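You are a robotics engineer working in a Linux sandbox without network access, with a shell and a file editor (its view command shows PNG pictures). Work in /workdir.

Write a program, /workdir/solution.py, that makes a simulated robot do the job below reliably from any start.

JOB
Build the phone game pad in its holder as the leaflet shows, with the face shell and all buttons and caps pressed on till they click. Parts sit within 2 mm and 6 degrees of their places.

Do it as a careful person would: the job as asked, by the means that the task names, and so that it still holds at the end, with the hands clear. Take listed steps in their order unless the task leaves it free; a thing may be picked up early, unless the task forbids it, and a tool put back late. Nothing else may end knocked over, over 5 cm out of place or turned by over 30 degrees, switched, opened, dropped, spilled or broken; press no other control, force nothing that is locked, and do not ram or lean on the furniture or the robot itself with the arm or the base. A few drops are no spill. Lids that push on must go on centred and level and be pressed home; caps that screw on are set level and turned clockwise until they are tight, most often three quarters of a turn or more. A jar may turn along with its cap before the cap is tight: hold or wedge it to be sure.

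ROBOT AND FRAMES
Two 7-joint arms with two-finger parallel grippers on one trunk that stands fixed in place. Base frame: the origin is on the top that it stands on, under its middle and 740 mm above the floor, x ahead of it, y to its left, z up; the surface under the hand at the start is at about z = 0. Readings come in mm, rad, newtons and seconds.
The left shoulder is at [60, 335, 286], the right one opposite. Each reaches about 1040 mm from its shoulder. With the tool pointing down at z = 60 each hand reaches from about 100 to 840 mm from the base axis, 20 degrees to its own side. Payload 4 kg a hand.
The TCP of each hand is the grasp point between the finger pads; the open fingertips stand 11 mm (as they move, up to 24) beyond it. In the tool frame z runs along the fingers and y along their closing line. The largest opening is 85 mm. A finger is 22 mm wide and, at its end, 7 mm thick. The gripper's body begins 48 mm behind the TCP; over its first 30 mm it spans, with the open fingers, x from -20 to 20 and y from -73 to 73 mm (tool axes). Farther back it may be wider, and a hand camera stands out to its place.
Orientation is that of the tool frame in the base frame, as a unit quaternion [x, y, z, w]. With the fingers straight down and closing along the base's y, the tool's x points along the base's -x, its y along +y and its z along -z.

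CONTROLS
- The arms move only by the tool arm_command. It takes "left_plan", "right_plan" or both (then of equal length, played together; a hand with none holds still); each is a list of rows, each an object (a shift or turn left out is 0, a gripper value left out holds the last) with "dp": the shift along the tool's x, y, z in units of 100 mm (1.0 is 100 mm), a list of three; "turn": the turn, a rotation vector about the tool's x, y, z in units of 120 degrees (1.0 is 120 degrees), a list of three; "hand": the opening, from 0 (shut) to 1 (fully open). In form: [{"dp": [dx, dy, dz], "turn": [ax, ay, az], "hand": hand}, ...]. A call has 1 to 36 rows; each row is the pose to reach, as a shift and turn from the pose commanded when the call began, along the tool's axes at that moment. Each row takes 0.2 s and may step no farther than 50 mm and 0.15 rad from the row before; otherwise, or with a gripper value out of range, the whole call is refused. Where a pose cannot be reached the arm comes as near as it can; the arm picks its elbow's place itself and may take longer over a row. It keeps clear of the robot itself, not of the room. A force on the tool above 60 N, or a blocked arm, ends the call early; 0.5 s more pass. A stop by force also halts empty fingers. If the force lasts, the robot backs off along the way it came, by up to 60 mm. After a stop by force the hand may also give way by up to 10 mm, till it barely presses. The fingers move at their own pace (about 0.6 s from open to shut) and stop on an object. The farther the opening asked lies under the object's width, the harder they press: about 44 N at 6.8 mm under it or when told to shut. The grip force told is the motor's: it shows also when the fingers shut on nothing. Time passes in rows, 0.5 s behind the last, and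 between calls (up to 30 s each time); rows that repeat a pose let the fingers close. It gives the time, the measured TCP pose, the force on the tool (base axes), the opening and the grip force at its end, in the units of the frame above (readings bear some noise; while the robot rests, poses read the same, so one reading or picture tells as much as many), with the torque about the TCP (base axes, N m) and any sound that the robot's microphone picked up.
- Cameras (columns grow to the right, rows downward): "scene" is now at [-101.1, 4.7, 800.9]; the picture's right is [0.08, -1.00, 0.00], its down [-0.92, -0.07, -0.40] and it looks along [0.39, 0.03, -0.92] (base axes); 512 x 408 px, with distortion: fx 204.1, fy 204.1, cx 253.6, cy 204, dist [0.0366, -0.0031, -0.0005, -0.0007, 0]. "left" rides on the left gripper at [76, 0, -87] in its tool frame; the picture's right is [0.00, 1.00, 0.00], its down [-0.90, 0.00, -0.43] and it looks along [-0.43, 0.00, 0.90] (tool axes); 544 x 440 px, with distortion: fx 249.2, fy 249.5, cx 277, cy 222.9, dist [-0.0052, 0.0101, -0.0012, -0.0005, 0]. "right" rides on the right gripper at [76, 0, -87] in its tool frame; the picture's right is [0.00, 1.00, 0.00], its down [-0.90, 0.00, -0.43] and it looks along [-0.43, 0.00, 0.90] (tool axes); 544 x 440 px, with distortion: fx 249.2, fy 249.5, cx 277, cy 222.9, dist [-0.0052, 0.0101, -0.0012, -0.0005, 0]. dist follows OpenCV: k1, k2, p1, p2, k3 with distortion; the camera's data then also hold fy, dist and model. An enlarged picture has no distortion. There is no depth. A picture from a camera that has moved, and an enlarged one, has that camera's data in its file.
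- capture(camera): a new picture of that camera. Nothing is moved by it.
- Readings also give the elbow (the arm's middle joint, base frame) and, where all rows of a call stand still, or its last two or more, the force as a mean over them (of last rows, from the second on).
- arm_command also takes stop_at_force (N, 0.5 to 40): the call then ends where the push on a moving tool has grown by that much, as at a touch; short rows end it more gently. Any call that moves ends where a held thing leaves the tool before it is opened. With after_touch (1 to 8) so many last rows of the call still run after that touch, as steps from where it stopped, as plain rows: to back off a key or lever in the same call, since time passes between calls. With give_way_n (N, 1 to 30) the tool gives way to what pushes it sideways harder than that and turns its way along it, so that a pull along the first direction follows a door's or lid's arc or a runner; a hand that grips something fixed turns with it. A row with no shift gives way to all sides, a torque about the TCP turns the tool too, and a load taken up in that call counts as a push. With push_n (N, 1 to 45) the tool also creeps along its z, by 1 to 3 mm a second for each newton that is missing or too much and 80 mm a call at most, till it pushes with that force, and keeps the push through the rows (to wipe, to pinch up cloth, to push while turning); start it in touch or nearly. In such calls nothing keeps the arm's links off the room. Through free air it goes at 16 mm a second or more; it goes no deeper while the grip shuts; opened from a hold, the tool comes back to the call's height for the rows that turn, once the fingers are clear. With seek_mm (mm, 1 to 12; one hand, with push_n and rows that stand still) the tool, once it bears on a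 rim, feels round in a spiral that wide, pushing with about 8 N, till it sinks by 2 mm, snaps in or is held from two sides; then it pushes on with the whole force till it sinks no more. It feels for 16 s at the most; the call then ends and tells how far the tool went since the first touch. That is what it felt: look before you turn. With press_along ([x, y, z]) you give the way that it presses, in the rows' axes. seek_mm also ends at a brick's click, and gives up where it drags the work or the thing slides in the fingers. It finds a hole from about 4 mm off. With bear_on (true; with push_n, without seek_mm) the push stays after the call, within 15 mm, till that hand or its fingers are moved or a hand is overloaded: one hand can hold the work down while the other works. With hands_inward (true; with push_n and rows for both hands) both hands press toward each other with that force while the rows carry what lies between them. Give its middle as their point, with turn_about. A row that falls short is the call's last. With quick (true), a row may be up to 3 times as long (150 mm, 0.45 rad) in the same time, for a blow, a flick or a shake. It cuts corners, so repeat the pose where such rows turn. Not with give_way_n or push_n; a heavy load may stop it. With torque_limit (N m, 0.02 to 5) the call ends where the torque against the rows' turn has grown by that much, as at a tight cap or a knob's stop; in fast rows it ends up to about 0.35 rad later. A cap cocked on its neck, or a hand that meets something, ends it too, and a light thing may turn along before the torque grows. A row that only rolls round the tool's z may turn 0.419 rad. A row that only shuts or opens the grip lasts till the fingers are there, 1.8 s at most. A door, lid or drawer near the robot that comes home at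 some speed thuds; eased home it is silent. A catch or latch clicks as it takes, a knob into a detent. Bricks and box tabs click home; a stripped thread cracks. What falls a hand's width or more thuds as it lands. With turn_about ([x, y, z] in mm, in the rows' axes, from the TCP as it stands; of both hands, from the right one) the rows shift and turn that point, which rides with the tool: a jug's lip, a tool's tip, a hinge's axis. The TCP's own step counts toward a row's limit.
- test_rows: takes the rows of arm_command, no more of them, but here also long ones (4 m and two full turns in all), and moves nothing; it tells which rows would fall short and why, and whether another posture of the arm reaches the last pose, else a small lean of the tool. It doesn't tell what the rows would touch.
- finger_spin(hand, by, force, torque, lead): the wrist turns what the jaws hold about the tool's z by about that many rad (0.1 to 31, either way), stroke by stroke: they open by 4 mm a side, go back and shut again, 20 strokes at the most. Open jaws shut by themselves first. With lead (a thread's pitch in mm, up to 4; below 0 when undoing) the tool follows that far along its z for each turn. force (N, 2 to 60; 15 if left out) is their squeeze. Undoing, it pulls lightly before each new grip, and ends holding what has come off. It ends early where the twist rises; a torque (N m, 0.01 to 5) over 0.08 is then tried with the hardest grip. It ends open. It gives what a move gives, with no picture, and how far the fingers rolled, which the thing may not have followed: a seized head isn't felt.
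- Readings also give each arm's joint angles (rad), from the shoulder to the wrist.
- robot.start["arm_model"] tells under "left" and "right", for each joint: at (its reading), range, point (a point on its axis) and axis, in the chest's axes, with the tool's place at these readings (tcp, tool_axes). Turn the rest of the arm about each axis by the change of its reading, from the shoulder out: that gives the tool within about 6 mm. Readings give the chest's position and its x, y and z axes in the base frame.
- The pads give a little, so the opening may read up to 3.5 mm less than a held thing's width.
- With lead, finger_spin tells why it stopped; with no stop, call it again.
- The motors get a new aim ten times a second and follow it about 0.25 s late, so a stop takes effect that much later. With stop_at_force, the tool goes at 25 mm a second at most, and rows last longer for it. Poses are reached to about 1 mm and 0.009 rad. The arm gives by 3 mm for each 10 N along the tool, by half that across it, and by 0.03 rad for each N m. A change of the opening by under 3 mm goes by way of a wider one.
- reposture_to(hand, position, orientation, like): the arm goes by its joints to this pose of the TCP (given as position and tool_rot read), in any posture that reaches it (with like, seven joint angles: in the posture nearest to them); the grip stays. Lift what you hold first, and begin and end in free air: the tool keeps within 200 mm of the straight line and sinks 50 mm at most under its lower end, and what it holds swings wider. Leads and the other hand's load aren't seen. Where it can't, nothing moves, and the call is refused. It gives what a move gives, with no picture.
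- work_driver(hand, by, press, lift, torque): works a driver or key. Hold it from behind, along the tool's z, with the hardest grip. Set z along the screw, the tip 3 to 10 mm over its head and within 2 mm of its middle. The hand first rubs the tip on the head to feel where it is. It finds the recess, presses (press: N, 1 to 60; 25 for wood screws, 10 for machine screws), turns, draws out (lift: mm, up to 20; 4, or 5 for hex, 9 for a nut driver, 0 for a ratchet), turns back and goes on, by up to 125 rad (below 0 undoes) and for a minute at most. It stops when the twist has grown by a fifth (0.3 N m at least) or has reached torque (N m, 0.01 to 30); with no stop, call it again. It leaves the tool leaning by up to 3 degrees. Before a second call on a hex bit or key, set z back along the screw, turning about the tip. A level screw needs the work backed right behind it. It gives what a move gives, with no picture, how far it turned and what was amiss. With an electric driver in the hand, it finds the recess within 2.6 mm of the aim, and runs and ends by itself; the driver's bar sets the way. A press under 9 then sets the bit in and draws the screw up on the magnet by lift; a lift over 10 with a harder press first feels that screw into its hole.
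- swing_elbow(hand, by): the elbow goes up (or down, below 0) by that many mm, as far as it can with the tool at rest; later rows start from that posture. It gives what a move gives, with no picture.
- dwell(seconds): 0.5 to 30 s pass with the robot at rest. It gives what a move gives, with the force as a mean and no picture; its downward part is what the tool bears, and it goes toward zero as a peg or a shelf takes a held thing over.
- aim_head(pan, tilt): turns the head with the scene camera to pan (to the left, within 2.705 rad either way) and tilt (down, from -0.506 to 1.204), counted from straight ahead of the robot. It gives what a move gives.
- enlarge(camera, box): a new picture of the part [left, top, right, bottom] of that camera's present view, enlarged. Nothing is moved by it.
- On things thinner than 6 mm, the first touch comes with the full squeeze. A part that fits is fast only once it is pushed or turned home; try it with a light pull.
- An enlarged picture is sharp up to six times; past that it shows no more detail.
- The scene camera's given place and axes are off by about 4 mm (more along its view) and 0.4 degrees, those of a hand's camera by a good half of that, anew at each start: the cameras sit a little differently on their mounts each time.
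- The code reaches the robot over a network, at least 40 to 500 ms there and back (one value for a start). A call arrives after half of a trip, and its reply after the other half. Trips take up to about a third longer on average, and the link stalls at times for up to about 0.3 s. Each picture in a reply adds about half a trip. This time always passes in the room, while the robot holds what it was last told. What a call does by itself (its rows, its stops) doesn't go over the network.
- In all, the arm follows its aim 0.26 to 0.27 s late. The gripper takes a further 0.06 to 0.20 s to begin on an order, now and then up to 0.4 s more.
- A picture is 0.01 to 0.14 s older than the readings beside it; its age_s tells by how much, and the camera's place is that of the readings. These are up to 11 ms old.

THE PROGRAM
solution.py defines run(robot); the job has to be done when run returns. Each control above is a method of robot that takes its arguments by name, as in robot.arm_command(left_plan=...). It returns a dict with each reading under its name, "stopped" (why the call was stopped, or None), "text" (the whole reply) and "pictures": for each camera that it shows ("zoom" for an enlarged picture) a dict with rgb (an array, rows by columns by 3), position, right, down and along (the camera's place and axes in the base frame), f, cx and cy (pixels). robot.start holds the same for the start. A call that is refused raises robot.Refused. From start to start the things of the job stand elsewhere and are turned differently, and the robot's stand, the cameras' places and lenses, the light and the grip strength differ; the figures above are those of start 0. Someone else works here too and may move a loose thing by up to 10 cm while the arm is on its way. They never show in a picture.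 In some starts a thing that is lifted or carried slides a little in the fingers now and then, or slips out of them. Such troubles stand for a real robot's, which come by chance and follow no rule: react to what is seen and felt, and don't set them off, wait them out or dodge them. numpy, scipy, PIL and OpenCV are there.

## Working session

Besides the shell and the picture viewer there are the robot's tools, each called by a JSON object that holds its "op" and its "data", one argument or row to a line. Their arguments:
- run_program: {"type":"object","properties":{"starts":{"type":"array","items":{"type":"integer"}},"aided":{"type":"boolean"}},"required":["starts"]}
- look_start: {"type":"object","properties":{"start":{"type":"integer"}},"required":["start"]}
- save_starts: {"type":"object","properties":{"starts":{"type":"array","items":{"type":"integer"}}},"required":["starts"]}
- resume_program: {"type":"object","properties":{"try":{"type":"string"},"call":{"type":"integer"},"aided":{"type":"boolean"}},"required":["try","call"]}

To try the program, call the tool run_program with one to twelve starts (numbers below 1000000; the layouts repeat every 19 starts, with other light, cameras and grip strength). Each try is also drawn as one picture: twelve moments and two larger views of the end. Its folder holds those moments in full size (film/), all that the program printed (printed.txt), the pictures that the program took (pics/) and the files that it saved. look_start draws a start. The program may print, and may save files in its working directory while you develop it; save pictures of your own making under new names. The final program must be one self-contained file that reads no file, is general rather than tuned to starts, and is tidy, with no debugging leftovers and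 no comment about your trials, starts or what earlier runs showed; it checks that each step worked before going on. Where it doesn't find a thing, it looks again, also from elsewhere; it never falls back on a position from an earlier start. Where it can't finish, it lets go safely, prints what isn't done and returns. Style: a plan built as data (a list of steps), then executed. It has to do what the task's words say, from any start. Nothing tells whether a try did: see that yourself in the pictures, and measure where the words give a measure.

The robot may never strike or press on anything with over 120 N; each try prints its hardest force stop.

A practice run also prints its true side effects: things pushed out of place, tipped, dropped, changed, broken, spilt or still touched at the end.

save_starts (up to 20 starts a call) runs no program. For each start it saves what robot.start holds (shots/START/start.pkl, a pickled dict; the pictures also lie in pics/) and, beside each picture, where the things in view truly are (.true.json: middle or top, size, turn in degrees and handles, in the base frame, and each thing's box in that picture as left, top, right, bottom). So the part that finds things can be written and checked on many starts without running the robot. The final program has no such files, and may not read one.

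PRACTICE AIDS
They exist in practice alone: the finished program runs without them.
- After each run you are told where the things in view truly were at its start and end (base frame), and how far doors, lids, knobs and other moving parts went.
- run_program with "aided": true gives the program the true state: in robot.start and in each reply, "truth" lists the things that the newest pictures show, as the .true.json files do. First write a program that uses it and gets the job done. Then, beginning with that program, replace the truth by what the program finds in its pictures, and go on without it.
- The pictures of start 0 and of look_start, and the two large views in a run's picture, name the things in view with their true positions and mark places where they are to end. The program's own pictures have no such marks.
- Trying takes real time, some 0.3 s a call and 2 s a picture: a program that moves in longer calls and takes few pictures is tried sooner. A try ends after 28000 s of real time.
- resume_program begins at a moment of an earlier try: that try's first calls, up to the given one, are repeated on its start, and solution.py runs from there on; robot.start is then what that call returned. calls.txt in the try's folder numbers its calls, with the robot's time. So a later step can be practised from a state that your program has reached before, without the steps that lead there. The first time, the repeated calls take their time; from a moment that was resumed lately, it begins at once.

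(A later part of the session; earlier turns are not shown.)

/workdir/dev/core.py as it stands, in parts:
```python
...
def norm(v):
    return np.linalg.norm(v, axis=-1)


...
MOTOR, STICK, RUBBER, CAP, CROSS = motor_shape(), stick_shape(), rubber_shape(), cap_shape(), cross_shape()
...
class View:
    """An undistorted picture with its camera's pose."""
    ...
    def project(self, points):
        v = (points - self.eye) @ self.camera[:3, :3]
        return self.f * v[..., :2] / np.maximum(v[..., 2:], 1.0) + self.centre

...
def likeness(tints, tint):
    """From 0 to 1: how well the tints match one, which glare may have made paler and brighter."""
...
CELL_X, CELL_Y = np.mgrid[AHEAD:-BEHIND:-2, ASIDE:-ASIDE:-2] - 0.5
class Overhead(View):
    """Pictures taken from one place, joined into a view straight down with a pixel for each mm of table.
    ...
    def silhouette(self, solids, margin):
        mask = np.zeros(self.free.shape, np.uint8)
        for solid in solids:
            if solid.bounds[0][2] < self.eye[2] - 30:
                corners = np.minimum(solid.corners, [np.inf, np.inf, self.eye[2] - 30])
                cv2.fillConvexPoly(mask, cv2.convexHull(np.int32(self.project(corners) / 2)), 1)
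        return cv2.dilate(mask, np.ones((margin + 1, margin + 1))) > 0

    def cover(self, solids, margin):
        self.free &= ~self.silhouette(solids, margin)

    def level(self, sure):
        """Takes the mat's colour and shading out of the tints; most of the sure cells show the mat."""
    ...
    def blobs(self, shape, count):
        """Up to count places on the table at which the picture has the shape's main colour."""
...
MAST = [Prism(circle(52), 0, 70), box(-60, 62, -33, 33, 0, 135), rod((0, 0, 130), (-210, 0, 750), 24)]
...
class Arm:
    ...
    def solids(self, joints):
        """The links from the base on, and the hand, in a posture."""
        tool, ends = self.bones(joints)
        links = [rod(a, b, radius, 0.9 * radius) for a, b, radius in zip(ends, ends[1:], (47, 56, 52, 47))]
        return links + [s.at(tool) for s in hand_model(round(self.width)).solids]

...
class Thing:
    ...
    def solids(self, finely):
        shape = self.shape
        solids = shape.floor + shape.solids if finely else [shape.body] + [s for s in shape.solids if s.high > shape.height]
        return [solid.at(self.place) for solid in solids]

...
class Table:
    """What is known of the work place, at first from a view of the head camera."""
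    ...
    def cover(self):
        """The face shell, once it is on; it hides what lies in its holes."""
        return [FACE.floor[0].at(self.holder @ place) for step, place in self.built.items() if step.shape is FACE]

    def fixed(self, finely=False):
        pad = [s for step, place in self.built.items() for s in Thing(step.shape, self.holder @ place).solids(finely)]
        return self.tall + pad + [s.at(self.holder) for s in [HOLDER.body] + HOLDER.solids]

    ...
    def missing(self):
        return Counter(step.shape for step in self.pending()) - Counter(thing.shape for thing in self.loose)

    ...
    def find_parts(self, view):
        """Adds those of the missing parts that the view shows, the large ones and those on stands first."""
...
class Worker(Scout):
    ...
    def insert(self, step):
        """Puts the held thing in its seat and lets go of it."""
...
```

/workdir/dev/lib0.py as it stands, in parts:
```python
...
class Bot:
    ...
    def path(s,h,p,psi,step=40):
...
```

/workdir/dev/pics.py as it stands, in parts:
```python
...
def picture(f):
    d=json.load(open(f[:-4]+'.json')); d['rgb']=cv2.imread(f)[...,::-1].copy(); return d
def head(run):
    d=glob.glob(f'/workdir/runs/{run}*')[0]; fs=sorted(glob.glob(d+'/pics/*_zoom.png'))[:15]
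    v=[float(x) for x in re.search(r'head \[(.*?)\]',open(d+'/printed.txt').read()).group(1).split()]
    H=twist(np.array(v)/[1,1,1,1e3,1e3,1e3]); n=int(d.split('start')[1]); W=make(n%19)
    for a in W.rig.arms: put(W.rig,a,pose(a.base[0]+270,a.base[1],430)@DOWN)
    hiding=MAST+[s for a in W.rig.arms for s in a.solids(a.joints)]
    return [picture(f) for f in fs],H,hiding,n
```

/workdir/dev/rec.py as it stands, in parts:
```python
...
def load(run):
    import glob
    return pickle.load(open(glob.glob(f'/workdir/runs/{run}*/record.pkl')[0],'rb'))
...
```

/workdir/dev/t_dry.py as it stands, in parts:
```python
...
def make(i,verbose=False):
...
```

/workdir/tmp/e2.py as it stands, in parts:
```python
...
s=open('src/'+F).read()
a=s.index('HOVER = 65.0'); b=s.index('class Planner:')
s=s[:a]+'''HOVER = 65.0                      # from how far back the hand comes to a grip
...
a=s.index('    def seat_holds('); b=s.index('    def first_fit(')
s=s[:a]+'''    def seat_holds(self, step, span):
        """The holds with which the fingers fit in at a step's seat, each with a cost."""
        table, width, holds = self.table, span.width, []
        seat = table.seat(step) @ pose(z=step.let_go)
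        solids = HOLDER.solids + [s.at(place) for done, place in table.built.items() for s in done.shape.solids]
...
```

```bash
cd /workdir && cp -r src tmp/src_ctx11a && cat dev/ed.py dev/t_dry.py dev/t_survey.py dev/pics.py tmp/g1.py tmp/c3.py | cut -c1-200; ls runs | tail -30; df -h /workdir | tail -1
```

```text
def sub(f,a,b,n=None):
    s=open('/workdir/src/'+f).read(); assert a in s,(f,a); assert n or s.count(a)==1,(f,a,s.count(a)); open('/workdir/src/'+f,'w').write(s.replace(a,b))
from fake import *
import core,time
SH={s.name:s for s in INV}
def make(i,verbose=False):
    mat,tall,holder,stands,loose,unseen=pickle.load(open(f'data/world{i}.pkl','rb'))
    W=Worker(Rig(Fake(i))); T=Table.__new__(Table); T.mat,T.tall,T.holder,T.rests,T.unseen=mat,tall,holder,{},unseen; T.built={};T.mistaken=[];T.traces={};T.checked=set()
    T.loose=[Thing(SH[n],P) for n,P in loose]; T.note_stands(); W.table=T; W.planner=Planner(W.rig,T); rig=W.rig; W.clock=clock=[0]
    def swing(a,q,t):
        clock[0]+=np.abs(q-a.joints).max()/.4+1; rig.readings[a.side+'_joint angles']=q; setp(a,t)
    def setp(a,t): a.aim=t; rig.readings[a.side+'_position']=t[:3,3]; rig.readings[a.side+'_tool_rot']=Rotation.from_matrix(t[:3,:3]).as_quat()
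    def send(a,poses,width=None,**k):
        clock[0]+=.2*len(poses)+.7; q=a.posture(poses[-1]); 
        if q is not None: rig.readings[a.side+'_joint angles']=q
        setp(a,poses[-1])
        if width is not None: rig.readings[a.side+'_grip_width']=width+(7 if W.held is None and getattr(W,'closing',0) else 0)
    Arm.swing=swing; Arm.send=send; W.inspect=lambda a,t:True; W.slid=lambda:0; W.sits=lambda a,s:True; W.press=lambda a,s:True
    op=W.pick
    def pick(t,g):
        W.closing=1; op(t,g); W.closing=0
    W.pick=pick
    core.log=(lambda *w:print(*w) if w[0] in('grip','set down','stray grip') else 0) if verbose else (lambda *w:None)
    for a in rig.arms: a.holder=holder
    for a in rig.arms:
        a.parked=W.planner.waiting_posture(a); swing(a,a.parked,a.forward(a.parked)[0])
    return W
def dry(i,verbose=False):
    W=make(i,verbose); T=W.table; ev=[]; ch=W.choose
    def choose(th,step):
        t,g,d=ch(th,step); tilt=g and np.degrees(np.arccos(-g.hold[2,2]))
        if not g: ev.append("NOGRIP"); return t,g,d
        ev.append(g.arm.side[0].upper()+('' if d else '*%s(t%d)'%(t.shape.name[:5],tilt))+('' if g.opening-g.width>9 else '!')); return t,g,d
    W.choose=choose; t0=time.time()
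    while T.pending():
        st=T.pending()[0]
        try: W.advance()
        except Trouble as e: ev.append('[FAIL %s: %s]'%(st.shape.name,e)); W.held=None; T.built[st]=T.seat(st); T.checked.add(st)
    print(i,'sim %d s cpu %d s'%(W.clock[0],time.time()-t0),' '.join(ev),flush=True)
if __name__=='__main__':
    v='-v' in sys.argv
    for i in [int(a) for a in sys.argv[1:] if a!='-v']: dry(i,v)
import os; os.environ['OMP_NUM_THREADS']=os.environ['OPENBLAS_NUM_THREADS']='1'
from fake import *
import core,time
cv2.setNumThreads(1)
def world(i):
    d=pickle.load(open(f'data/survey{i}.pkl','rb')); rig=Rig(Fake(i))
    put(rig,rig.arms[0],pose(330,260,430,np.radians(-15))@DOWN); put(rig,rig.arms[1],pose(330,-330,430,0)@DOWN)
    body=MAST+[s for a in rig.arms for s in a.solids(a.joints)]
    sc=dict(d['scene']); K=np.array([[sc['f'],0,sc['cx']],[0,sc['f'],sc['cy']],[0,0,1]]); sc['rgb']=cv2.undistort(sc['rgb'],K,sc['dist'])
    V=[View(sc)]+[View(p) for p in d['tiles']]
    T=Table(Overhead(V,body)); T.find_parts(Overhead(V,body)); n1=len(T.loose)
    for k in (0,4):
        if T.missing(): T.find_parts(Overhead([View(p) for p in d['hand'][k:k+4]],body))
    missed=[t['name'] for t in d['truth'].values() if 'leaflet' not in t['name'] and not [x for x in T.loose if NAME.get(t['name'],t['name']) in x.shape.name and norm(x.place[:2,3]-t['centre'][:2])<26
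    return (i,n1,len(T.loose),[s.name for s in T.missing()],missed)
from multiprocessing import Pool
for r in Pool(2).map(world,range(19)): print(*r)
"""the head pictures of a run"""
import os; os.environ['OMP_NUM_THREADS']=os.environ['OPENBLAS_NUM_THREADS']='1'
import sys,json,glob; sys.path.insert(0,'/workdir/dev')
from t_dry import *
def picture(f):
    d=json.load(open(f[:-4]+'.json')); d['rgb']=cv2.imread(f)[...,::-1].copy(); return d
def head(run):
    d=glob.glob(f'/workdir/runs/{run}*')[0]; fs=sorted(glob.glob(d+'/pics/*_zoom.png'))[:15]
    v=[float(x) for x in re.search(r'head \[(.*?)\]',open(d+'/printed.txt').read()).group(1).split()]
    H=twist(np.array(v)/[1,1,1,1e3,1e3,1e3]); n=int(d.split('start')[1]); W=make(n%19)
    for a in W.rig.arms: put(W.rig,a,pose(a.base[0]+270,a.base[1],430)@DOWN)
    hiding=MAST+[s for a in W.rig.arms for s in a.solids(a.joints)]
    return [picture(f) for f in fs],H,hiding,n
import sys; sys.path.insert(0,'/workdir/dev')
from pics import *
from rec import load,view_of
def one(a):
    run,k,name,xy=a; r=load(run)[k]; v=view_of(r); n=int(run.split('start')[1]); W=make(n%19); S=SH[name]
    arm=W.rig.arms[r[0]=='right']; put(W.rig,arm,r[1]); o=W.overhead([v]); o.free&=W.table.mat; o.cover(W.table.fixed(),2); o.level(o.free)
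    place,e=search(o,S,pose(*xy),10,PI); out=[run,k,name,place[:2,3].round(),'edges %.2f'%e,'col %.2f'%max(o.colour_match(S,place@pose(yaw=t)) for t in (0,PI))]
    for tint,pts in S.patches:
        uv=(o.project(carry(place,pts))[None]-0.5)/2; out+=[np.median(o.sample(uv,o.tints)[0],0).round(2),tint]
    out+=['free',o.free[int((AHEAD-xy[0])/2),int((ASIDE-xy[1])/2)],[(round(float(s),2),tuple(p[:2,3].round())) for s,p in o.sightings(S,3)]]
    return out
R=load('023_start320')
for k,r in enumerate(R[12:62],12):
    if norm(r[1][:2,3]-[600,460])<140: print(k,r[0],r[1][:3,3].round())
for a in [('023_start313',12,'purple button',(178,-508)),('023_start313',16,'stick module',(122,84)),('023_start320',17,'rumble motor',(572,451))]: print(*one(a))
ims=[]
for run,k,xy in (('023_start320',17,(572,451)),('023_start313',12,(188,-514))):
    r=load(run)[k]; v=view_of(r); W=make(int(run[-3:])%19); put(W.rig,W.rig.arms[r[0]=='right'],r[1]); o=W.overhead([v]); i,j=AHEAD-xy[0],ASIDE-xy[1]
    ims+=[cv2.resize(v.rgb,(400,324)),cv2.resize(o.rgb[i-40:i+41,j-50:j+50],(400,324),interpolation=cv2.INTER_NEAREST)]
    if k==17:
        o.free&=W.table.mat; o.cover(W.table.fixed(),2); o.level(o.free); print(o.blobs(MOTOR,3))
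        for b in o.blobs(MOTOR,1):
            p,e=search(o,MOTOR,pose(*b[:2]),4+0.4*MOTOR.radius,PI); print(p[:2,3],np.degrees(yaw_of(p)),e,[o.colour_match(MOTOR,p@pose(yaw=t)) for t in (0,PI)])
cv2.imwrite('tmp/rec.png',np.hstack(ims)[...,::-1])
import sys; sys.path.insert(0,'/workdir/dev')
from pics import *
def one(r):
    ps,H,hid,n=head(r); out=[n]
    for h in (np.eye(4),H):
        T=Table(Overhead([View(p,h) for p in ps],hid)); out+=['| left %.0f right %.0f back %.0f'%(CELL_Y[T.mat].max()-T.holder[1,3],CELL_Y[T.mat].min()-T.holder[1,3],CELL_X[T.mat].max()-T.holder[0,3])
    return out
from multiprocessing import Pool
for o in Pool(2).imap(one,[os.path.basename(d) for d in sorted(glob.glob('runs/02[23]_*'))]): print(*o)
020_start22
020_start44
020_start58
021_start0
021_start23
022_start200
022_start201
022_start202
022_start203
022_start204
022_start205
022_start206
022_start207
022_start208
022_start209
022_start210
022_start211
023_start305
023_start306
023_start307
023_start308
023_start309
023_start310
023_start313
023_start316
023_start317
023_start319
023_start320
023_start321
024_start313
/dev/vda        252G  7.2G   75G   9% /
```

```bash
cd /workdir && cat dev/t_flow.py | cut -c1-200; cat dev/brief.py | cut -c1-200; timeout 60 python3 dev/brief.py 023 700 | cut -c1-900 | head -60
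```

```text
"""fuzzes the work loop with a made-up world, to catch plain errors and loops"""
import os; os.environ['OMP_NUM_THREADS']=os.environ['OPENBLAS_NUM_THREADS']='1'
import sys; sys.path.insert(0,'/workdir/dev')
from t_dry import *
import traceback
def fuzz(i):
    rng=np.random.default_rng(i); W=make(i%19); T=W.table; ev=[]; t0=time.time()
    d=pickle.load(open(f'data/survey{i%19}.pkl','rb'))
    W.head_pictures=lambda:(ev.append('S'),d['tiles'])[1]
    W.checkpoint=lambda s,t: ev.append('|%d'%PLAN.index(s)) if not t[s] else 0
    core.print=lambda *a: ev.append('[%s]'%' '.join(map(str,a))[:60])
    core.RECORD+=[()]*5
    def look(a,pts):
        v=View(d['hand'][0]); return v
    Arm.look=look
    fallen={}
    def views_round(shape,point,reach): return []
    def candidates(shape,point,reach):
        Scout.views_round.__wrapped__ if 0 else 0
        arm=W.view_from_above(np.array(point,float),100); ev.append('c%d'%reach)
        if arm is None or rng.random()<0.25: return []
        p=np.array(point,float)+np.r_[rng.normal(0,reach/8,2),0]
        tilt=rng.choice([0,0,90,180]) if not shape.large else rng.choice([0,5])
        P=pose(*p[:2],0,rng.uniform(0,6.28))@lean(np.radians(tilt))
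        if shape.large and norm(p[:2]-T.holder[:2,3])<150: P=T.holder@pose(3,3,25)@lean(0.06)
        else:
            z=0
            if clearance(np.array([[*p[:2],5]]),[HOLDER.body.at(T.holder)],20)<15: z=12+(27 if any(s.shape is FACE for s in T.built) else 19 if T.built else 6)
            P=pose(z=z-carry(P,shape.points)[:,2].min())@P
        if rng.random()<0.2 and T.pending() and T.pending()[0].shape is shape: P=T.holder@T.seat(T.pending()[0])
        return [(P,0.7)]
    W.candidates=candidates
    W.sits=lambda a,s: rng.random()>0.07
    W.press=lambda a,s: rng.random()>0.07
    W.inspect=lambda a,t: rng.random()>0.04
    W.slid=lambda: 3*(rng.random()<0.07)
    drive=W.drive
    def drv(arm,target):
        drive(arm,target)
        if W.held and W.held[1].arm is arm and rng.random()<0.15: raise Slip('slip')
    W.drive=drv
    def survey():
        ev.append('S'); return Overhead([View(p) for p in d['tiles']],MAST)
    if i%2: W.survey=survey
    try:
        try: W.work()
        except (Trouble,Overdue) as e: ev.append('STOP %s'%e)
        W.finish()
    except Exception: ev.append('CRASH '+traceback.format_exc()[-900:])
    s=' '.join(ev); s=re.sub(r'(.{8,90}?)\1{2,}',r'(\1)..',s)
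    return '%d sim %d cpu %d %s'%(i,W.clock[0],time.time()-t0,s[-1100:])
if __name__=='__main__':
    from multiprocessing import Pool
    for r in Pool(2).imap(fuzz,map(int,sys.argv[1:])): print(r,flush=True)
"""brief.py RUN [from-pattern] [n]: condensed log"""
import sys,re,glob
for f in sorted(glob.glob(f'/workdir/runs/{sys.argv[1]}*/printed.txt')):
    L=[l.rstrip() for l in open(f) if not l.startswith('....')]
    out=[];last=None;n=0
    for l in L:
        if l.startswith('---'): s=l.split(); t='|%s@%d'%(s[1],float(s[-3]))
        elif l.startswith('==='): t='DROP-'+l.split()[-2]
        elif l.startswith('TROUBLE'): t='' if 'purpose' in l else '['+l[8:45]+']'
        elif l.startswith('  stray grip'): t='R'
        elif l.startswith('  survey'): t='S'
        elif l.startswith('  explore'): t='x'
        elif l.startswith(('TAKE','STOPPED','CRASH','DONE')): t=l[:32]
        else: continue
        if t==last: n+=1; continue
        if last: out.append(last+('*%d'%n if n>1 else ''))
        last,n=t,1
    out.append(last or '')
    s=re.sub(r'(\|\d+@\d+ )+(\|\d+@\d+)',r'\2',' '.join(out)); s=re.sub(r'(.{8,90}?)\1{2,}',r'(\1)..',s)
    print(f.split('/')[3][4:],s[:int(sys.argv[2]) if len(sys.argv)>2 else 700])
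start305 x*2 |19@899 DONE 945.9 []
start306 x |3@230 [the part slipped out of the fingers] |19@1012 DONE 1062.2 []
start307 |19@847 DONE 891.0 []
start308 x |19@963 DONE 1034.2 []
start309 x*6 |4@353 [the part slipped out of the fingers] R |17@1080 [the part slipped out of the fingers] |19@1255 DONE 1297.3 []
start310 |0@91 [the part slipped out of the fingers] R |7@605 [the part slipped out of the fingers] S x*12 R |19@1964 DONE 2012.0 []
start313 x*8 CRASH Traceback (most recent cal
start316 |0@105 [the part slipped out of the fingers] |3@333 [the part slipped out of the fingers] |13@919 [reposture_to was refused: it found no]*2 |19@1202 DONE 1260.3 []
start317 |0@90 [the lower shell does not go in] |1@173 [the right arm falls short]*2 S [the fingers did not get the battery] S |19@1020 DONE 1092.5 []
start319 |9@459 [something is in the way of the finger] S |19@1055 DONE 1113.6 []
start320 x*12 |3@380 x*11 S x*6 |19@1567 DONE 1621.8 []
start321 |8@379 [the fingers did not get the stick mod] S |19@1004 DONE 1051.0 []
```

```bash
cd /workdir && sed -n '/--- 7 /,/--- 8 /p' runs/023_start310/printed.txt | grep -v attitude | cut -c1-170 | head -70; echo; sed -n '/^  head/,/--- 0 /p' runs/023_start320/printed.txt | grep -v attitude | cut -c1-150 | head -16; sed -n '/--- 3 /,/--- 4 /p' runs/023_start320/printed.txt | grep -v attitude | cut -c1-150 | head -50
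```

```text
--- 7 stick module 605.4 call 318
  grip right [204.45 263.81  27.8 ] 82.50 opening 26 hold [ 3.    0.   27.8  -0.   -0.   -3.14]
  recognise stick module [np.float32(1.62)]
  inspect 52 stick module [204.93 267.28   0.  ] -8.61 moved 0.50 share 0.98
  at grip False [ 0.3  -0.63  0.    0.    0.   -0.33] [ 0.   0.5 -0.8]
  shut 16.00 26.6 [ 0.14 -0.3  -0.3   0.    0.   -0.33]
  >> stopped stopped (right hand): the held thing left the tool; the commanded pose is now the measured one
TROUBLE the part slipped out of the fingers
  SLIP at [289.5 -48.2  82.8] 637.50
  gather [0.36 0.35 0.35 0.34] 0.36
  candidate 53 3 stick module 125 [262.56 -77.24  22.14] tilt 103.18 rating 0.44
  candidate 53 3 stick module 125 [ 254.49 -116.87   17.93] tilt 113.00 rating 0.40
  candidate 53 3 stick module 125 [258.43 -52.1   22.23] tilt 141.63 rating 0.37
  candidate 53 3 stick module 125 [289.72 -46.4   22.26] tilt 145.60 rating 0.32
  survey: missing ['stick module']
  gather [0.25] 0.25
  explore [ 135.5 -512.5    5. ] ['stick module']
  explore [119.5 453.5   5. ] ['stick module']
  explore [ 285.5 -632.5    5. ] ['stick module']
  explore [83.5  1.5  5. ] ['stick module']
  explore [  79.5 -390.5    5. ] ['stick module']
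  explore [  25.5 -276.5    5. ] ['stick module']
  explore [ 25.5 277.5   5. ] ['stick module']
  explore [ 673.5 -296.5    5. ] ['stick module']
  explore [ 49.5 493.5   5. ] ['stick module']
  explore [679.5 183.5   5. ] ['stick module']
  explore [ 63.5 393.5   5. ] ['stick module']
  explore [29.5 63.5  5. ] ['stick module']
  gather [0.31 0.18] 0.31
  candidate 71 3 stick module 30 [ 549.75 -217.14   46.1 ] tilt 99.64 rating 0.48
  candidate 71 3 stick module 30 [ 540.47 -235.9    13.76] tilt 116.98 rating 0.39
  candidate 71 3 stick module 30 [ 546.02 -215.8    13.31] tilt 150.89 rating 0.35
  gather [0.41 0.21] 0.41
  candidate 74 3 stick module 24.69 [ 552.07 -213.93   36.95] tilt 91.81 rating 0.39
  candidate 74 3 stick module 24.69 [ 557.12 -212.06   53.67] tilt 130.31 rating 0.38
  candidate 74 3 stick module 24.69 [ 533.98 -227.59    8.35] tilt 129.09 rating 0.32
  gather [0.55 0.47] 0.55
  candidate 77 3 stick module 30 [532.84  76.73  11.61] tilt 91.35 rating 0.35
  candidate 77 3 stick module 30 [533.91 148.16  10.13] tilt 101.36 rating 0.34
  candidate 77 3 stick module 30 [533.13  88.68  14.06] tilt 97.07 rating 0.32
  gather [0.3  0.29 0.28 0.28] 0.30
  candidate 80 3 stick module 125 [334.43 -88.52  19.26] tilt 116.77 rating 0.43
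  candidate 80 3 stick module 125 [ 257.35 -114.77   24.33] tilt 101.85 rating 0.41
  candidate 80 3 stick module 125 [266.39 -81.93  19.77] tilt 130.32 rating 0.40
  candidate 80 3 stick module 125 [263.55 -56.07  20.83] tilt 107.59 rating 0.35
  gather [0.45 0.35 0.35 0.35] 0.45
  candidate 83 3 stick module 125 [255.02 -78.62  18.55] tilt 91.38 rating 0.48
  candidate 83 3 stick module 125 [ 254.94 -122.18   18.53] tilt 91.07 rating 0.47
  candidate 83 3 stick module 125 [257.19 -14.87  22.54] tilt 68.95 rating 0.42
  candidate 83 3 stick module 125 [155.94 -76.83   7.78] tilt 99.98 rating -0.09
  gather [0.23 0.22] 0.23
  candidate 86 3 stick module 24.69 [ 259.54 -115.61   23.26] tilt 58.85 rating 0.34
  candidate 86 3 stick module 24.69 [267.38 -38.97  27.14] tilt 121.47 rating 0.33
  candidate 86 3 stick module 24.69 [260.16 -82.83  17.95] tilt 125.92 rating 0.30
  gather [0.46 0.25] 0.46
  candidate 89 3 stick module 125 [260.42  -2.31  25.54] tilt 68.52 rating 0.41
  candidate 89 3 stick module 125 [326.23   3.65  17.92] tilt 127.61 rating 0.36
  candidate 89 3 stick module 125 [354.06  88.47  14.71] tilt 101.09 rating -0.11
  gather [0.8  0.49 0.33] 0.80
  candidate 92 3 stick module 125 [190.7  -19.81   6.34] tilt 127.44 rating 0.68
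  candidate 92 3 stick module 125 [254.4   -1.73  19.84] tilt 90.97 rating 0.53
  candidate 92 3 stick module 125 [254.63  32.57  11.03] tilt 168.07 rating 0.32
  candidate 92 3 stick module 125 [157.01  90.8    8.56] tilt 105.10 rating -0.11
  gather [0.24] 0.24
  candidate 95 3 stick module 24.69 [190.39 -19.9    6.53] tilt 128.21 rating 0.64
  candidate 95 3 stick module 24.69 [190.41 -19.9    6.48] tilt 128.35 rating 0.63
  stray grip right [190.27 -19.91  35.39] width 16 26 lean 0.00 
  at grip False [ 0.43  0.45 -0.21 -0.34 -0.13 -0.34] [ 0.5  1.2 -0.3]
  shut 15.90 26.2 [ 0.57 -0.04 -0.21 -0.34 -0.13 -0.34]
  set down [161.59 108.84   6.85] tilt 60.71 lean 67.50 fall 0.00

  head [  3.36   0.2  -18.09  -1.29   1.32   3.67] [0.89]
  missing ['battery', 'rumble motor', 'stick module']
  explore [143.5 539.5   5. ] ['battery', 'rumble motor', 'stick module']
  explore [237.5 725.5   5. ] ['battery', 'rumble motor']
  explore [ 121.5 -392.5    5. ] ['rumble motor']
  explore [ 89.5 387.5   5. ] ['rumble motor']
  explore [85.5  3.5  5. ] ['rumble motor']
  explore [627.5 471.5   5. ] ['rumble motor']
  explore [  29.5 -272.5    5. ] ['rumble motor']
  explore [ 29.5 273.5   5. ] ['rumble motor']
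  explore [ 121.5 -344.5    5. ] ['rumble motor']
  explore [-52.5  53.5   5. ] ['rumble motor']
  explore [119.5 349.5   5. ] ['rumble motor']
  explore [-52.5 -50.5   5. ] ['rumble motor']
  contact rubber [395. 576.  11.] 0.00
  contact rubber [389. 641.  11.] 0.00
--- 3 rumble motor 380.3 call 182
  explore [  -2.5 -308.5    5. ] ['rumble motor']
  explore [ -2.5 307.5   5. ] ['rumble motor']
  explore [ 89.5 787.5   5. ] ['rumble motor']
  explore [697.5 407.5   5. ] ['rumble motor']
  explore [61.5 49.5  5. ] ['rumble motor']
  explore [-52.5 789.5   5. ] ['rumble motor']
  explore [ -52.5 -420.5    5. ] ['rumble motor']
  explore [ 71.5 267.5   5. ] ['rumble motor']
  explore [697.5 789.5   5. ] ['rumble motor']
  explore [697.5 -24.5   5. ] ['rumble motor']
  explore [ 697.5 -420.5    5. ] ['rumble motor']
  gather [0.36 0.29 0.26 0.23] 0.36
  candidate 42 3 rumble motor 125 [261.11 247.86  29.08] tilt 124.87 rating 0.43
  candidate 42 3 rumble motor 125 [221.8  251.07  17.06] tilt 9.06 rating 0.37
  candidate 42 3 rumble motor 125 [244.01 215.83  31.48] tilt 107.56 rating 0.33
  candidate 42 3 rumble motor 125 [262.26 198.6   17.19] tilt 70.18 rating 0.33
  survey: missing ['rumble motor']
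  gather [0.35] 0.35
  candidate 45 3 rumble motor 30 [304.74   4.35   6.83] tilt 158.69 rating 0.32
  candidate 45 3 rumble motor 30 [304.74   4.36   6.85] tilt 158.56 rating 0.32
  gather [1.45] 1.45
  candidate 48 3 rumble motor 30 [ 248.62 -265.54    4.27] tilt 162.26 rating 0.47
  candidate 48 3 rumble motor 30 [ 249.22 -263.86    3.69] tilt 175.17 rating 0.42
  gather [0.36] 0.36
  candidate 51 3 rumble motor 30 [ 231.78 -115.09    6.92] tilt 155.48 rating 0.38
  candidate 51 3 rumble motor 30 [ 231.19 -112.41    6.79] tilt 155.56 rating 0.37
  explore [143.5 525.5   5. ] ['rumble motor']
  explore [243.5 717.5   5. ] ['rumble motor']
  explore [ 119.5 -392.5    5. ] ['rumble motor']
  explore [85.5  3.5  5. ] ['rumble motor']
  explore [ 85.5 389.5   5. ] ['rumble motor']
  explore [627.5 471.5   5. ] ['rumble motor']
  gather [1.01] 1.01
  candidate 60 3 rumble motor 27.08 [572.06 451.32   5.19] tilt 1.88 rating 0.75
  grip left [567.44 458.89  27.11] 121.40 opening 22 hold [ 0.    8.87 27.11 -0.48  0.48  1.52]
  recognise rumble motor [np.float32(1.84), np.float32(0.68)]
  inspect 63 rumble motor [572.62 450.67   0.  ] 31.45 moved 0.85 share 0.94
  at grip False [-0.65  0.19  0.58 -0.14  0.09 -0.16] [0.5 1.3 0.3]
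  shut 11.70 21.1 [ 0.02 -0.64  0.24 -0.14  0.09 -0.16]
  set down [399.5 211.5   0. ] tilt 0.00 lean 35.00 fall 0.00
  on mat [-0.01  0.35 -0.1 ] [-0.5  0.3 -0.3]
  grip left [399.49 211.85  28.3 ] -88.75 opening 22 hold [ 0.    0.   28.3   0.    0.   -1.57]
  recognise rumble motor [np.float32(1.72), np.float32(0.73)]
  inspect 64 rumble motor [400.22 212.57   0.  ] -3.80 moved 1.02 share 0.77
  at grip False [ 0.03 -0.58 -0.5  -0.01 -0.16  0.09] [ 1.5 -1.1  0.6]
  shut 12.10 22.1 [ 0.03 -0.49 -0.5  -0.01 -0.16  0.09]
  in hand 65 [-0.22  0.08 -0.35] share 0.87 width 12.10
  over seat [ 0.42 -0.29 -7.4   0.   -0.11  0.01]
  in seat True [-0.28 -0.6   0.7   0.   -0.11  0.01] [-0.4 -0.7 -0.1] deep -0.50
```

```bash
cd /workdir && cat > tmp/h1.py <<'EOF'
import sys; sys.path.insert(0,'/workdir/dev')
from pics import *
ps,H,hid,n=head('023_start310')
d='runs/023_start310'; fs=sorted(glob.glob(d+'/pics/*_zoom.png'))
P=[json.load(open(f[:-4]+'.json')) for f in fs]
heads=[f for f,p in zip(fs,P) if p['position'][2]>700]
print(len(heads))
W=make(n%19)
hid2=MAST+[s for a in W.rig.arms for s in a.solids(a.joints)]
o=Overhead([View(picture(f),H) for f in heads[16:31]],hid2)
T=Table(Overhead([View(p,H) for p in ps],hid))
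o.free&=T.mat; o.cover(T.fixed(),2); o.level(o.free)
tint,points=STICK.patches[0]
alike = cv2.GaussianBlur(np.float32(likeness(o.tints, tint) * o.free), (0, 0), STICK.radius / 6 + 0.5)
for b in o.blobs(STICK,12): 
    u=(o.project(b)/2).round().astype(int); print(b.round(), alike[u[1],u[0]].round(2))
im=o.rgb.copy(); im[~cv2.resize(np.uint8(o.free),None,fx=2,fy=2).astype(bool)]//=2
cv2.imwrite('tmp/rec.png',im[100:,200:1500,::-1])
EOF
timeout 120 python3 tmp/h1.py
```

```text
31
[ 262. -300.    8.] 0.57
[ 313. -272.    8.] 0.56
[ 288. -284.    8.] 0.56
[ 339. -254.    8.] 0.5
[ 323. -222.    8.] 0.45
[260. 421.   8.] 0.25
```

View /workdir/tmp/rec.png

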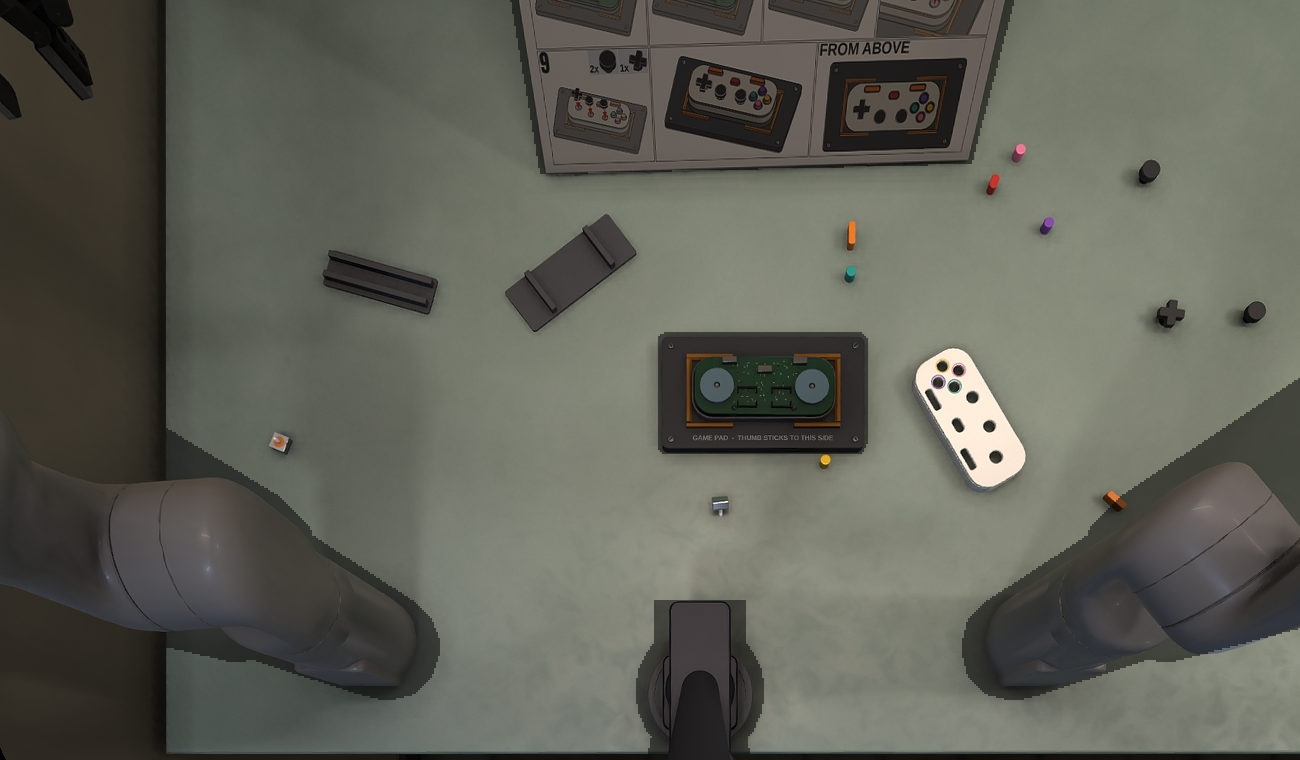

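```bash
cd /workdir && cat > tmp/h2.py <<'EOF'
import sys; sys.path.insert(0,'/workdir/dev')
from pics import *
def odd(o,thr=0.1):
    strange=np.clip((norm(o.tints[...,1:])-0.04)/0.06,0,1)
    m=cv2.GaussianBlur(np.float32(strange*ndimage.binary_erosion(o.free)),(0,0),2.5)
    return m
def one(run):
    ps,H,hid,n=head(run); V=[View(p,H) for p in ps]
    T=Table(Overhead(V,hid)); o=Overhead(V,hid); T.find_parts(o)
    m=odd(o); peaks=np.argwhere((m>0.2)&(m==ndimage.maximum_filter(m,15)))
    false=sorted([(round(float(m[i,j]),2),int(CELL_X[i,j]),int(CELL_Y[i,j])) for i,j in peaks],reverse=True)
    o2=Overhead(V,hid); o2.free&=T.mat; o2.cover(T.fixed(),2); o2.level(o2.free); m2=odd(o2)
    tr=sorted((round(float(m2[o2.silhouette([t.body],0)].max()),2),t.shape.name[:5]) for t in T.loose)[:3]
    return n,[s.name[:6] for s in T.missing()],len(false),false[:6],tr
from multiprocessing import Pool
for r in Pool(2).imap(one,[os.path.basename(d) for d in sorted(glob.glob('runs/02[23]_*'))]): print(*r)
EOF
timeout 500 python3 tmp/h2.py | cut -c1-260
```

```text
200 [] 32 [(1.0, 225, 219), (0.87, 451, -414), (0.83, 443, -168), (0.83, 263, -216), (0.82, 465, -260), (0.81, 381, 525)] [(0.67, 'rumbl'), (0.67, 'teal '), (0.68, 'yello')]
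201 ['stick '] 18 [(1.0, 229, 383), (0.89, 387, -246), (0.87, 505, -120), (0.87, 501, -60), (0.84, 467, -130), (0.81, 345, 493)] [(0.66, 'teal '), (0.69, 'rumbl'), (0.69, 'rumbl')]
202 [] 15 [(1.0, 419, -76), (0.84, 561, -340), (0.83, 377, 489), (0.83, 225, -350), (0.83, 201, -64), (0.82, 455, 121)] [(0.59, 'teal '), (0.66, 'yello'), (0.69, 'purpl')]
203 [] 16 [(1.0, 153, 333), (0.84, 407, 63), (0.82, 623, 349), (0.8, 407, 341), (0.8, 357, 449), (0.8, 141, -244)] [(0.65, 'teal '), (0.71, 'rumbl'), (0.72, 'home ')]
204 [] 15 [(0.99, 197, 283), (0.84, 429, -428), (0.83, 407, -516), (0.82, 337, -566), (0.81, 503, 89), (0.81, 329, -434)] [(0.62, 'teal '), (0.71, 'rumbl'), (0.71, 'shoul')]
205 [] 16 [(1.0, 483, 19), (0.89, 493, -408), (0.88, 381, 7), (0.86, 207, -374), (0.83, 557, -364), (0.83, 443, -342)] [(0.7, 'purpl'), (0.71, 'rumbl'), (0.71, 'teal ')]
206 ['batter', 'rumble', 'stick '] 12 [(0.91, 527, -78), (0.85, 237, -118), (0.8, 309, 5), (0.8, 257, -272), (0.79, 15, 483), (0.75, 337, 59)] [(0.59, 'teal '), (0.68, 'yello'), (0.69, 'purpl')]
207 [] 18 [(1.0, 293, 479), (0.88, 399, -38), (0.86, 409, -94), (0.84, 535, 353), (0.82, 409, 145), (0.82, 177, 195)] [(0.62, 'teal '), (0.68, 'rumbl'), (0.71, 'pink ')]
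208 ['yellow'] 15 [(1.0, 247, 429), (0.88, 431, -112), (0.86, 445, 77), (0.83, 503, -120), (0.83, 411, -382), (0.81, 453, -232)] [(0.64, 'rumbl'), (0.68, 'purpl'), (0.69, 'teal ')]
209 ['thumb '] 23 [(1.0, 465, 553), (0.92, -42, 599), (0.89, 455, -94), (0.89, -44, 623), (0.86, 403, 89), (0.86, -42, 569)] [(0.66, 'purpl'), (0.7, 'teal '), (0.72, 'pink ')]
210 ['should'] 25 [(1.0, 423, 5), (0.87, 299, -334), (0.87, -44, 619), (0.85, 79, -130), (0.82, 313, -172), (0.82, 265, -366)] [(0.62, 'teal '), (0.68, 'purpl'), (0.71, 'pink ')]
211 ['rumble'] 17 [(1.0, 421, 205), (0.84, 325, -48), (0.83, 209, 99), (0.81, 537, -222), (0.81, 183, 181), (0.8, 373, -78)] [(0.69, 'teal '), (0.69, 'yello'), (0.7, 'home ')]
305 ['should'] 17 [(1.0, 431, 5), (0.86, 299, -332), (0.84, 81, -130), (0.81, 315, -172), (0.81, 269, 173), (0.81, 265, -364)] [(0.63, 'teal '), (0.68, 'purpl'), (0.71, 'pink ')]
306 ['rumble'] 22 [(1.0, 421, 205), (0.84, 325, -50), (0.83, 209, 99), (0.82, 539, -224), (0.82, 373, -80), (0.81, 183, 179)] [(0.57, 'stick'), (0.69, 'rumbl'), (0.69, 'teal ')]
307 [] 24 [(0.99, 187, 17), (0.86, 413, -206), (0.86, 357, -240), (0.84, 355, -182), (0.83, 401, -292), (0.8, 265, 293)] [(0.69, 'teal '), (0.7, 'pink '), (0.7, 'purpl')]
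308 ['should', 'pink b', 'thumb '] 14 [(1.0, 431, -208), (0.86, 385, -156), (0.82, 463, -100), (0.81, 485, -440), (0.8, 487, 79), (0.8, 415, -44)] [(0.6, 'teal '), (0.71, 'rumbl'), (0.72, 'purpl')]
309 ['should', 'pink b'] 14 [(1.0, 209, 397), (0.87, 451, -280), (0.82, 403, -72), (0.81, 435, -190), (0.81, 317, 249), (0.8, 469, -18)] [(0.69, 'shoul'), (0.71, 'purpl'), (0.71, 'rumbl')]
310 [] 16 [(1.0, 327, 251), (0.87, 385, -468), (0.85, 529, -448), (0.84, 387, -554), (0.79, 257, 421), (0.79, 207, 269)] [(0.51, 'shoul'), (0.63, 'yello'), (0.66, 'rumbl')]
313 ['home b', 'purple', 'teal b'] 18 [(1.0, 289, 19), (0.93, 13, 395), (0.88, 647, -442), (0.86, 561, -424), (0.86, 309, -412), (0.82, 515, 325)] [(0.07, 'thumb'), (0.72, 'pink '), (0.73, 'yello')]
316 [] 16 [(1.0, 419, -76), (0.85, 225, -350), (0.83, 201, -64), (0.81, 455, 121), (0.8, 563, -342), (0.79, 397, -288)] [(0.6, 'teal '), (0.66, 'rumbl'), (0.66, 'yello')]
317 [] 19 [(0.98, 155, 335), (0.97, -34, 621), (0.97, -34, 599), (0.88, 407, 63), (0.84, 357, 451), (0.83, 407, 343)] [(0.67, 'teal '), (0.7, 'rumbl'), (0.72, 'purpl')]
319 [] 16 [(1.0, 473, 17), (0.89, 489, -404), (0.88, 381, 5), (0.84, 209, -368), (0.81, 551, -362), (0.81, 439, -340)] [(0.69, 'purpl'), (0.69, 'yello'), (0.7, 'teal ')]
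320 ['batter', 'rumble', 'stick '] 14 [(0.91, 531, -86), (0.83, 235, -124), (0.82, 309, 0), (0.81, 255, -282), (0.8, 9, 487), (0.78, 339, 55)] [(0.6, 'teal '), (0.69, 'purpl'), (0.71, 'yello')]
321 [] 16 [(1.0, 295, 483), (0.87, 399, -40), (0.86, 409, -96), (0.83, 177, 195), (0.81, 537, 353), (0.81, 409, 145)] [(0.61, 'teal '), (0.67, 'rumbl'), (0.71, 'pink ')]
```

```bash
cd /workdir && sed -i 's/    m=odd(o); peaks/    o.cover([t.body for t in T.loose],6); m=odd(o); peaks/' tmp/h2.py && sed -i "s/t.shape.name\[:5\]) for/t.shape.name[:5],*t.place[:2,3].astype(int).tolist()) for/; s/\[:3\]\$/[:1]/" tmp/h2.py && timeout 500 python3 tmp/h2.py | cut -c1-230; python3 - <<'EOF'
import pickle
d=pickle.load(open('/workdir/data/survey9.pkl','rb'))
print([(t['name'],[round(x) for x in t['centre'][:2]]) for t in d['truth'].values()])
EOF
```

```text
200 [] 17 [(0.73, -54, 611), (0.42, -58, -328), (0.37, -58, -232), (0.36, -58, -274), (0.36, -58, -386), (0.36, -58, -498)] [(0.67, 'rumbl', 217, 295)]
201 ['stick '] 4 [(0.75, -48, 725), (0.53, 23, -408), (0.41, 19, 395), (0.27, 753, 725)] [(0.66, 'teal ', 298, -215)]
202 [] 0 [] [(0.59, 'teal ', 139, -144)]
203 [] 1 [(0.65, 3, 365)] [(0.65, 'teal ', 213, -362)]
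204 [] 0 [] [(0.62, 'teal ', 207, -22)]
205 [] 1 [(0.44, 21, 403)] [(0.7, 'purpl', 255, -324)]
206 ['batter', 'rumble', 'stick '] 0 [] [(0.59, 'teal ', 13, -101)]
207 [] 3 [(0.72, -42, 615), (0.67, -18, 583), (0.67, -36, 573)] [(0.62, 'teal ', 371, 88)]
208 ['yellow'] 1 [(0.79, -42, 611)] [(0.64, 'rumbl', 180, 63)]
209 ['thumb '] 9 [(0.92, -42, 599), (0.89, -44, 623), (0.86, -42, 569), (0.64, -46, 485), (0.62, -48, 425), (0.29, -58, -428)] [(0.66, 'purpl', 273, -118)]
210 ['should'] 11 [(0.87, -44, 619), (0.79, -44, 571), (0.68, 23, 619), (0.26, 697, 619), (0.25, 699, 345), (0.23, 699, 387)] [(0.62, 'teal ', 149, -103)]
211 ['rumble'] 3 [(0.25, 745, 719), (0.22, 747, 531), (0.21, 747, 471)] [(0.69, 'teal ', 343, -283)]
305 ['should'] 3 [(0.79, -38, 617), (0.75, -30, 589), (0.68, -2, 619)] [(0.63, 'teal ', 151, -102)]
306 ['rumble'] 8 [(0.68, -58, 713), (0.44, -58, -168), (0.39, -58, -126), (0.36, -58, -454), (0.33, -58, -352), (0.31, -58, -324)] [(0.57, 'stick', 263, 521)]
307 [] 9 [(0.31, 743, 561), (0.3, 743, 441), (0.29, 743, 463), (0.25, 745, 379), (0.25, 745, 351), (0.24, -52, -326)] [(0.69, 'teal ', 458, -280)]
308 ['should', 'pink b', 'thumb '] 2 [(0.75, 17, 419), (0.67, 5, 379)] [(0.6, 'teal ', 138, -184)]
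309 ['should', 'pink b'] 1 [(0.66, -42, 617)] [(0.69, 'shoul', 203, -77)]
310 [] 1 [(0.76, -40, 513)] [(0.51, 'shoul', 197, -410)]
313 ['home b', 'purple', 'teal b'] 7 [(0.93, 13, 395), (0.69, -48, 421), (0.66, -40, 389), (0.54, 21, -400), (0.34, 735, -774), (0.31, 657, -774)] [(0.07, 'thumb', 289, -576)]
316 [] 1 [(0.69, 5, 371)] [(0.6, 'teal ', 139, -144)]
317 [] 4 [(0.97, -34, 621), (0.97, -34, 599), (0.71, -34, 495), (0.54, -38, 411)] [(0.67, 'teal ', 212, -364)]
319 [] 1 [(0.76, -42, 519)] [(0.69, 'purpl', 256, -321)]
320 ['batter', 'rumble', 'stick '] 2 [(0.5, 25, -414), (0.29, 21, 397)] [(0.6, 'teal ', 7, -108)]
321 [] 1 [(0.71, -46, 607)] [(0.61, 'teal ', 371, 87)]
[('lower shell', [113, -177]), ('pad battery', [289, 8]), ('circuit board', [402, -50]), ('rumble motor', [509, 306]), ('stick module', [122, 84]), ('contact rubber', [530, 231]), ('rumble motor', [271, 59]), ('stick module', [432, 239]), ('contact rubber', [511, 170]), ('face shell', [338, -326]), ('shoulder bar', [224, -263]), ('thumb cap', [290, -567]), ('shoulder bar', [634, -435]), ('thumb cap', [547, -416]), ('direction cross', [303, -401]), ('play button', [402, -166]), ('home button', [151, -564]), ('play button', [188, -513])]
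```

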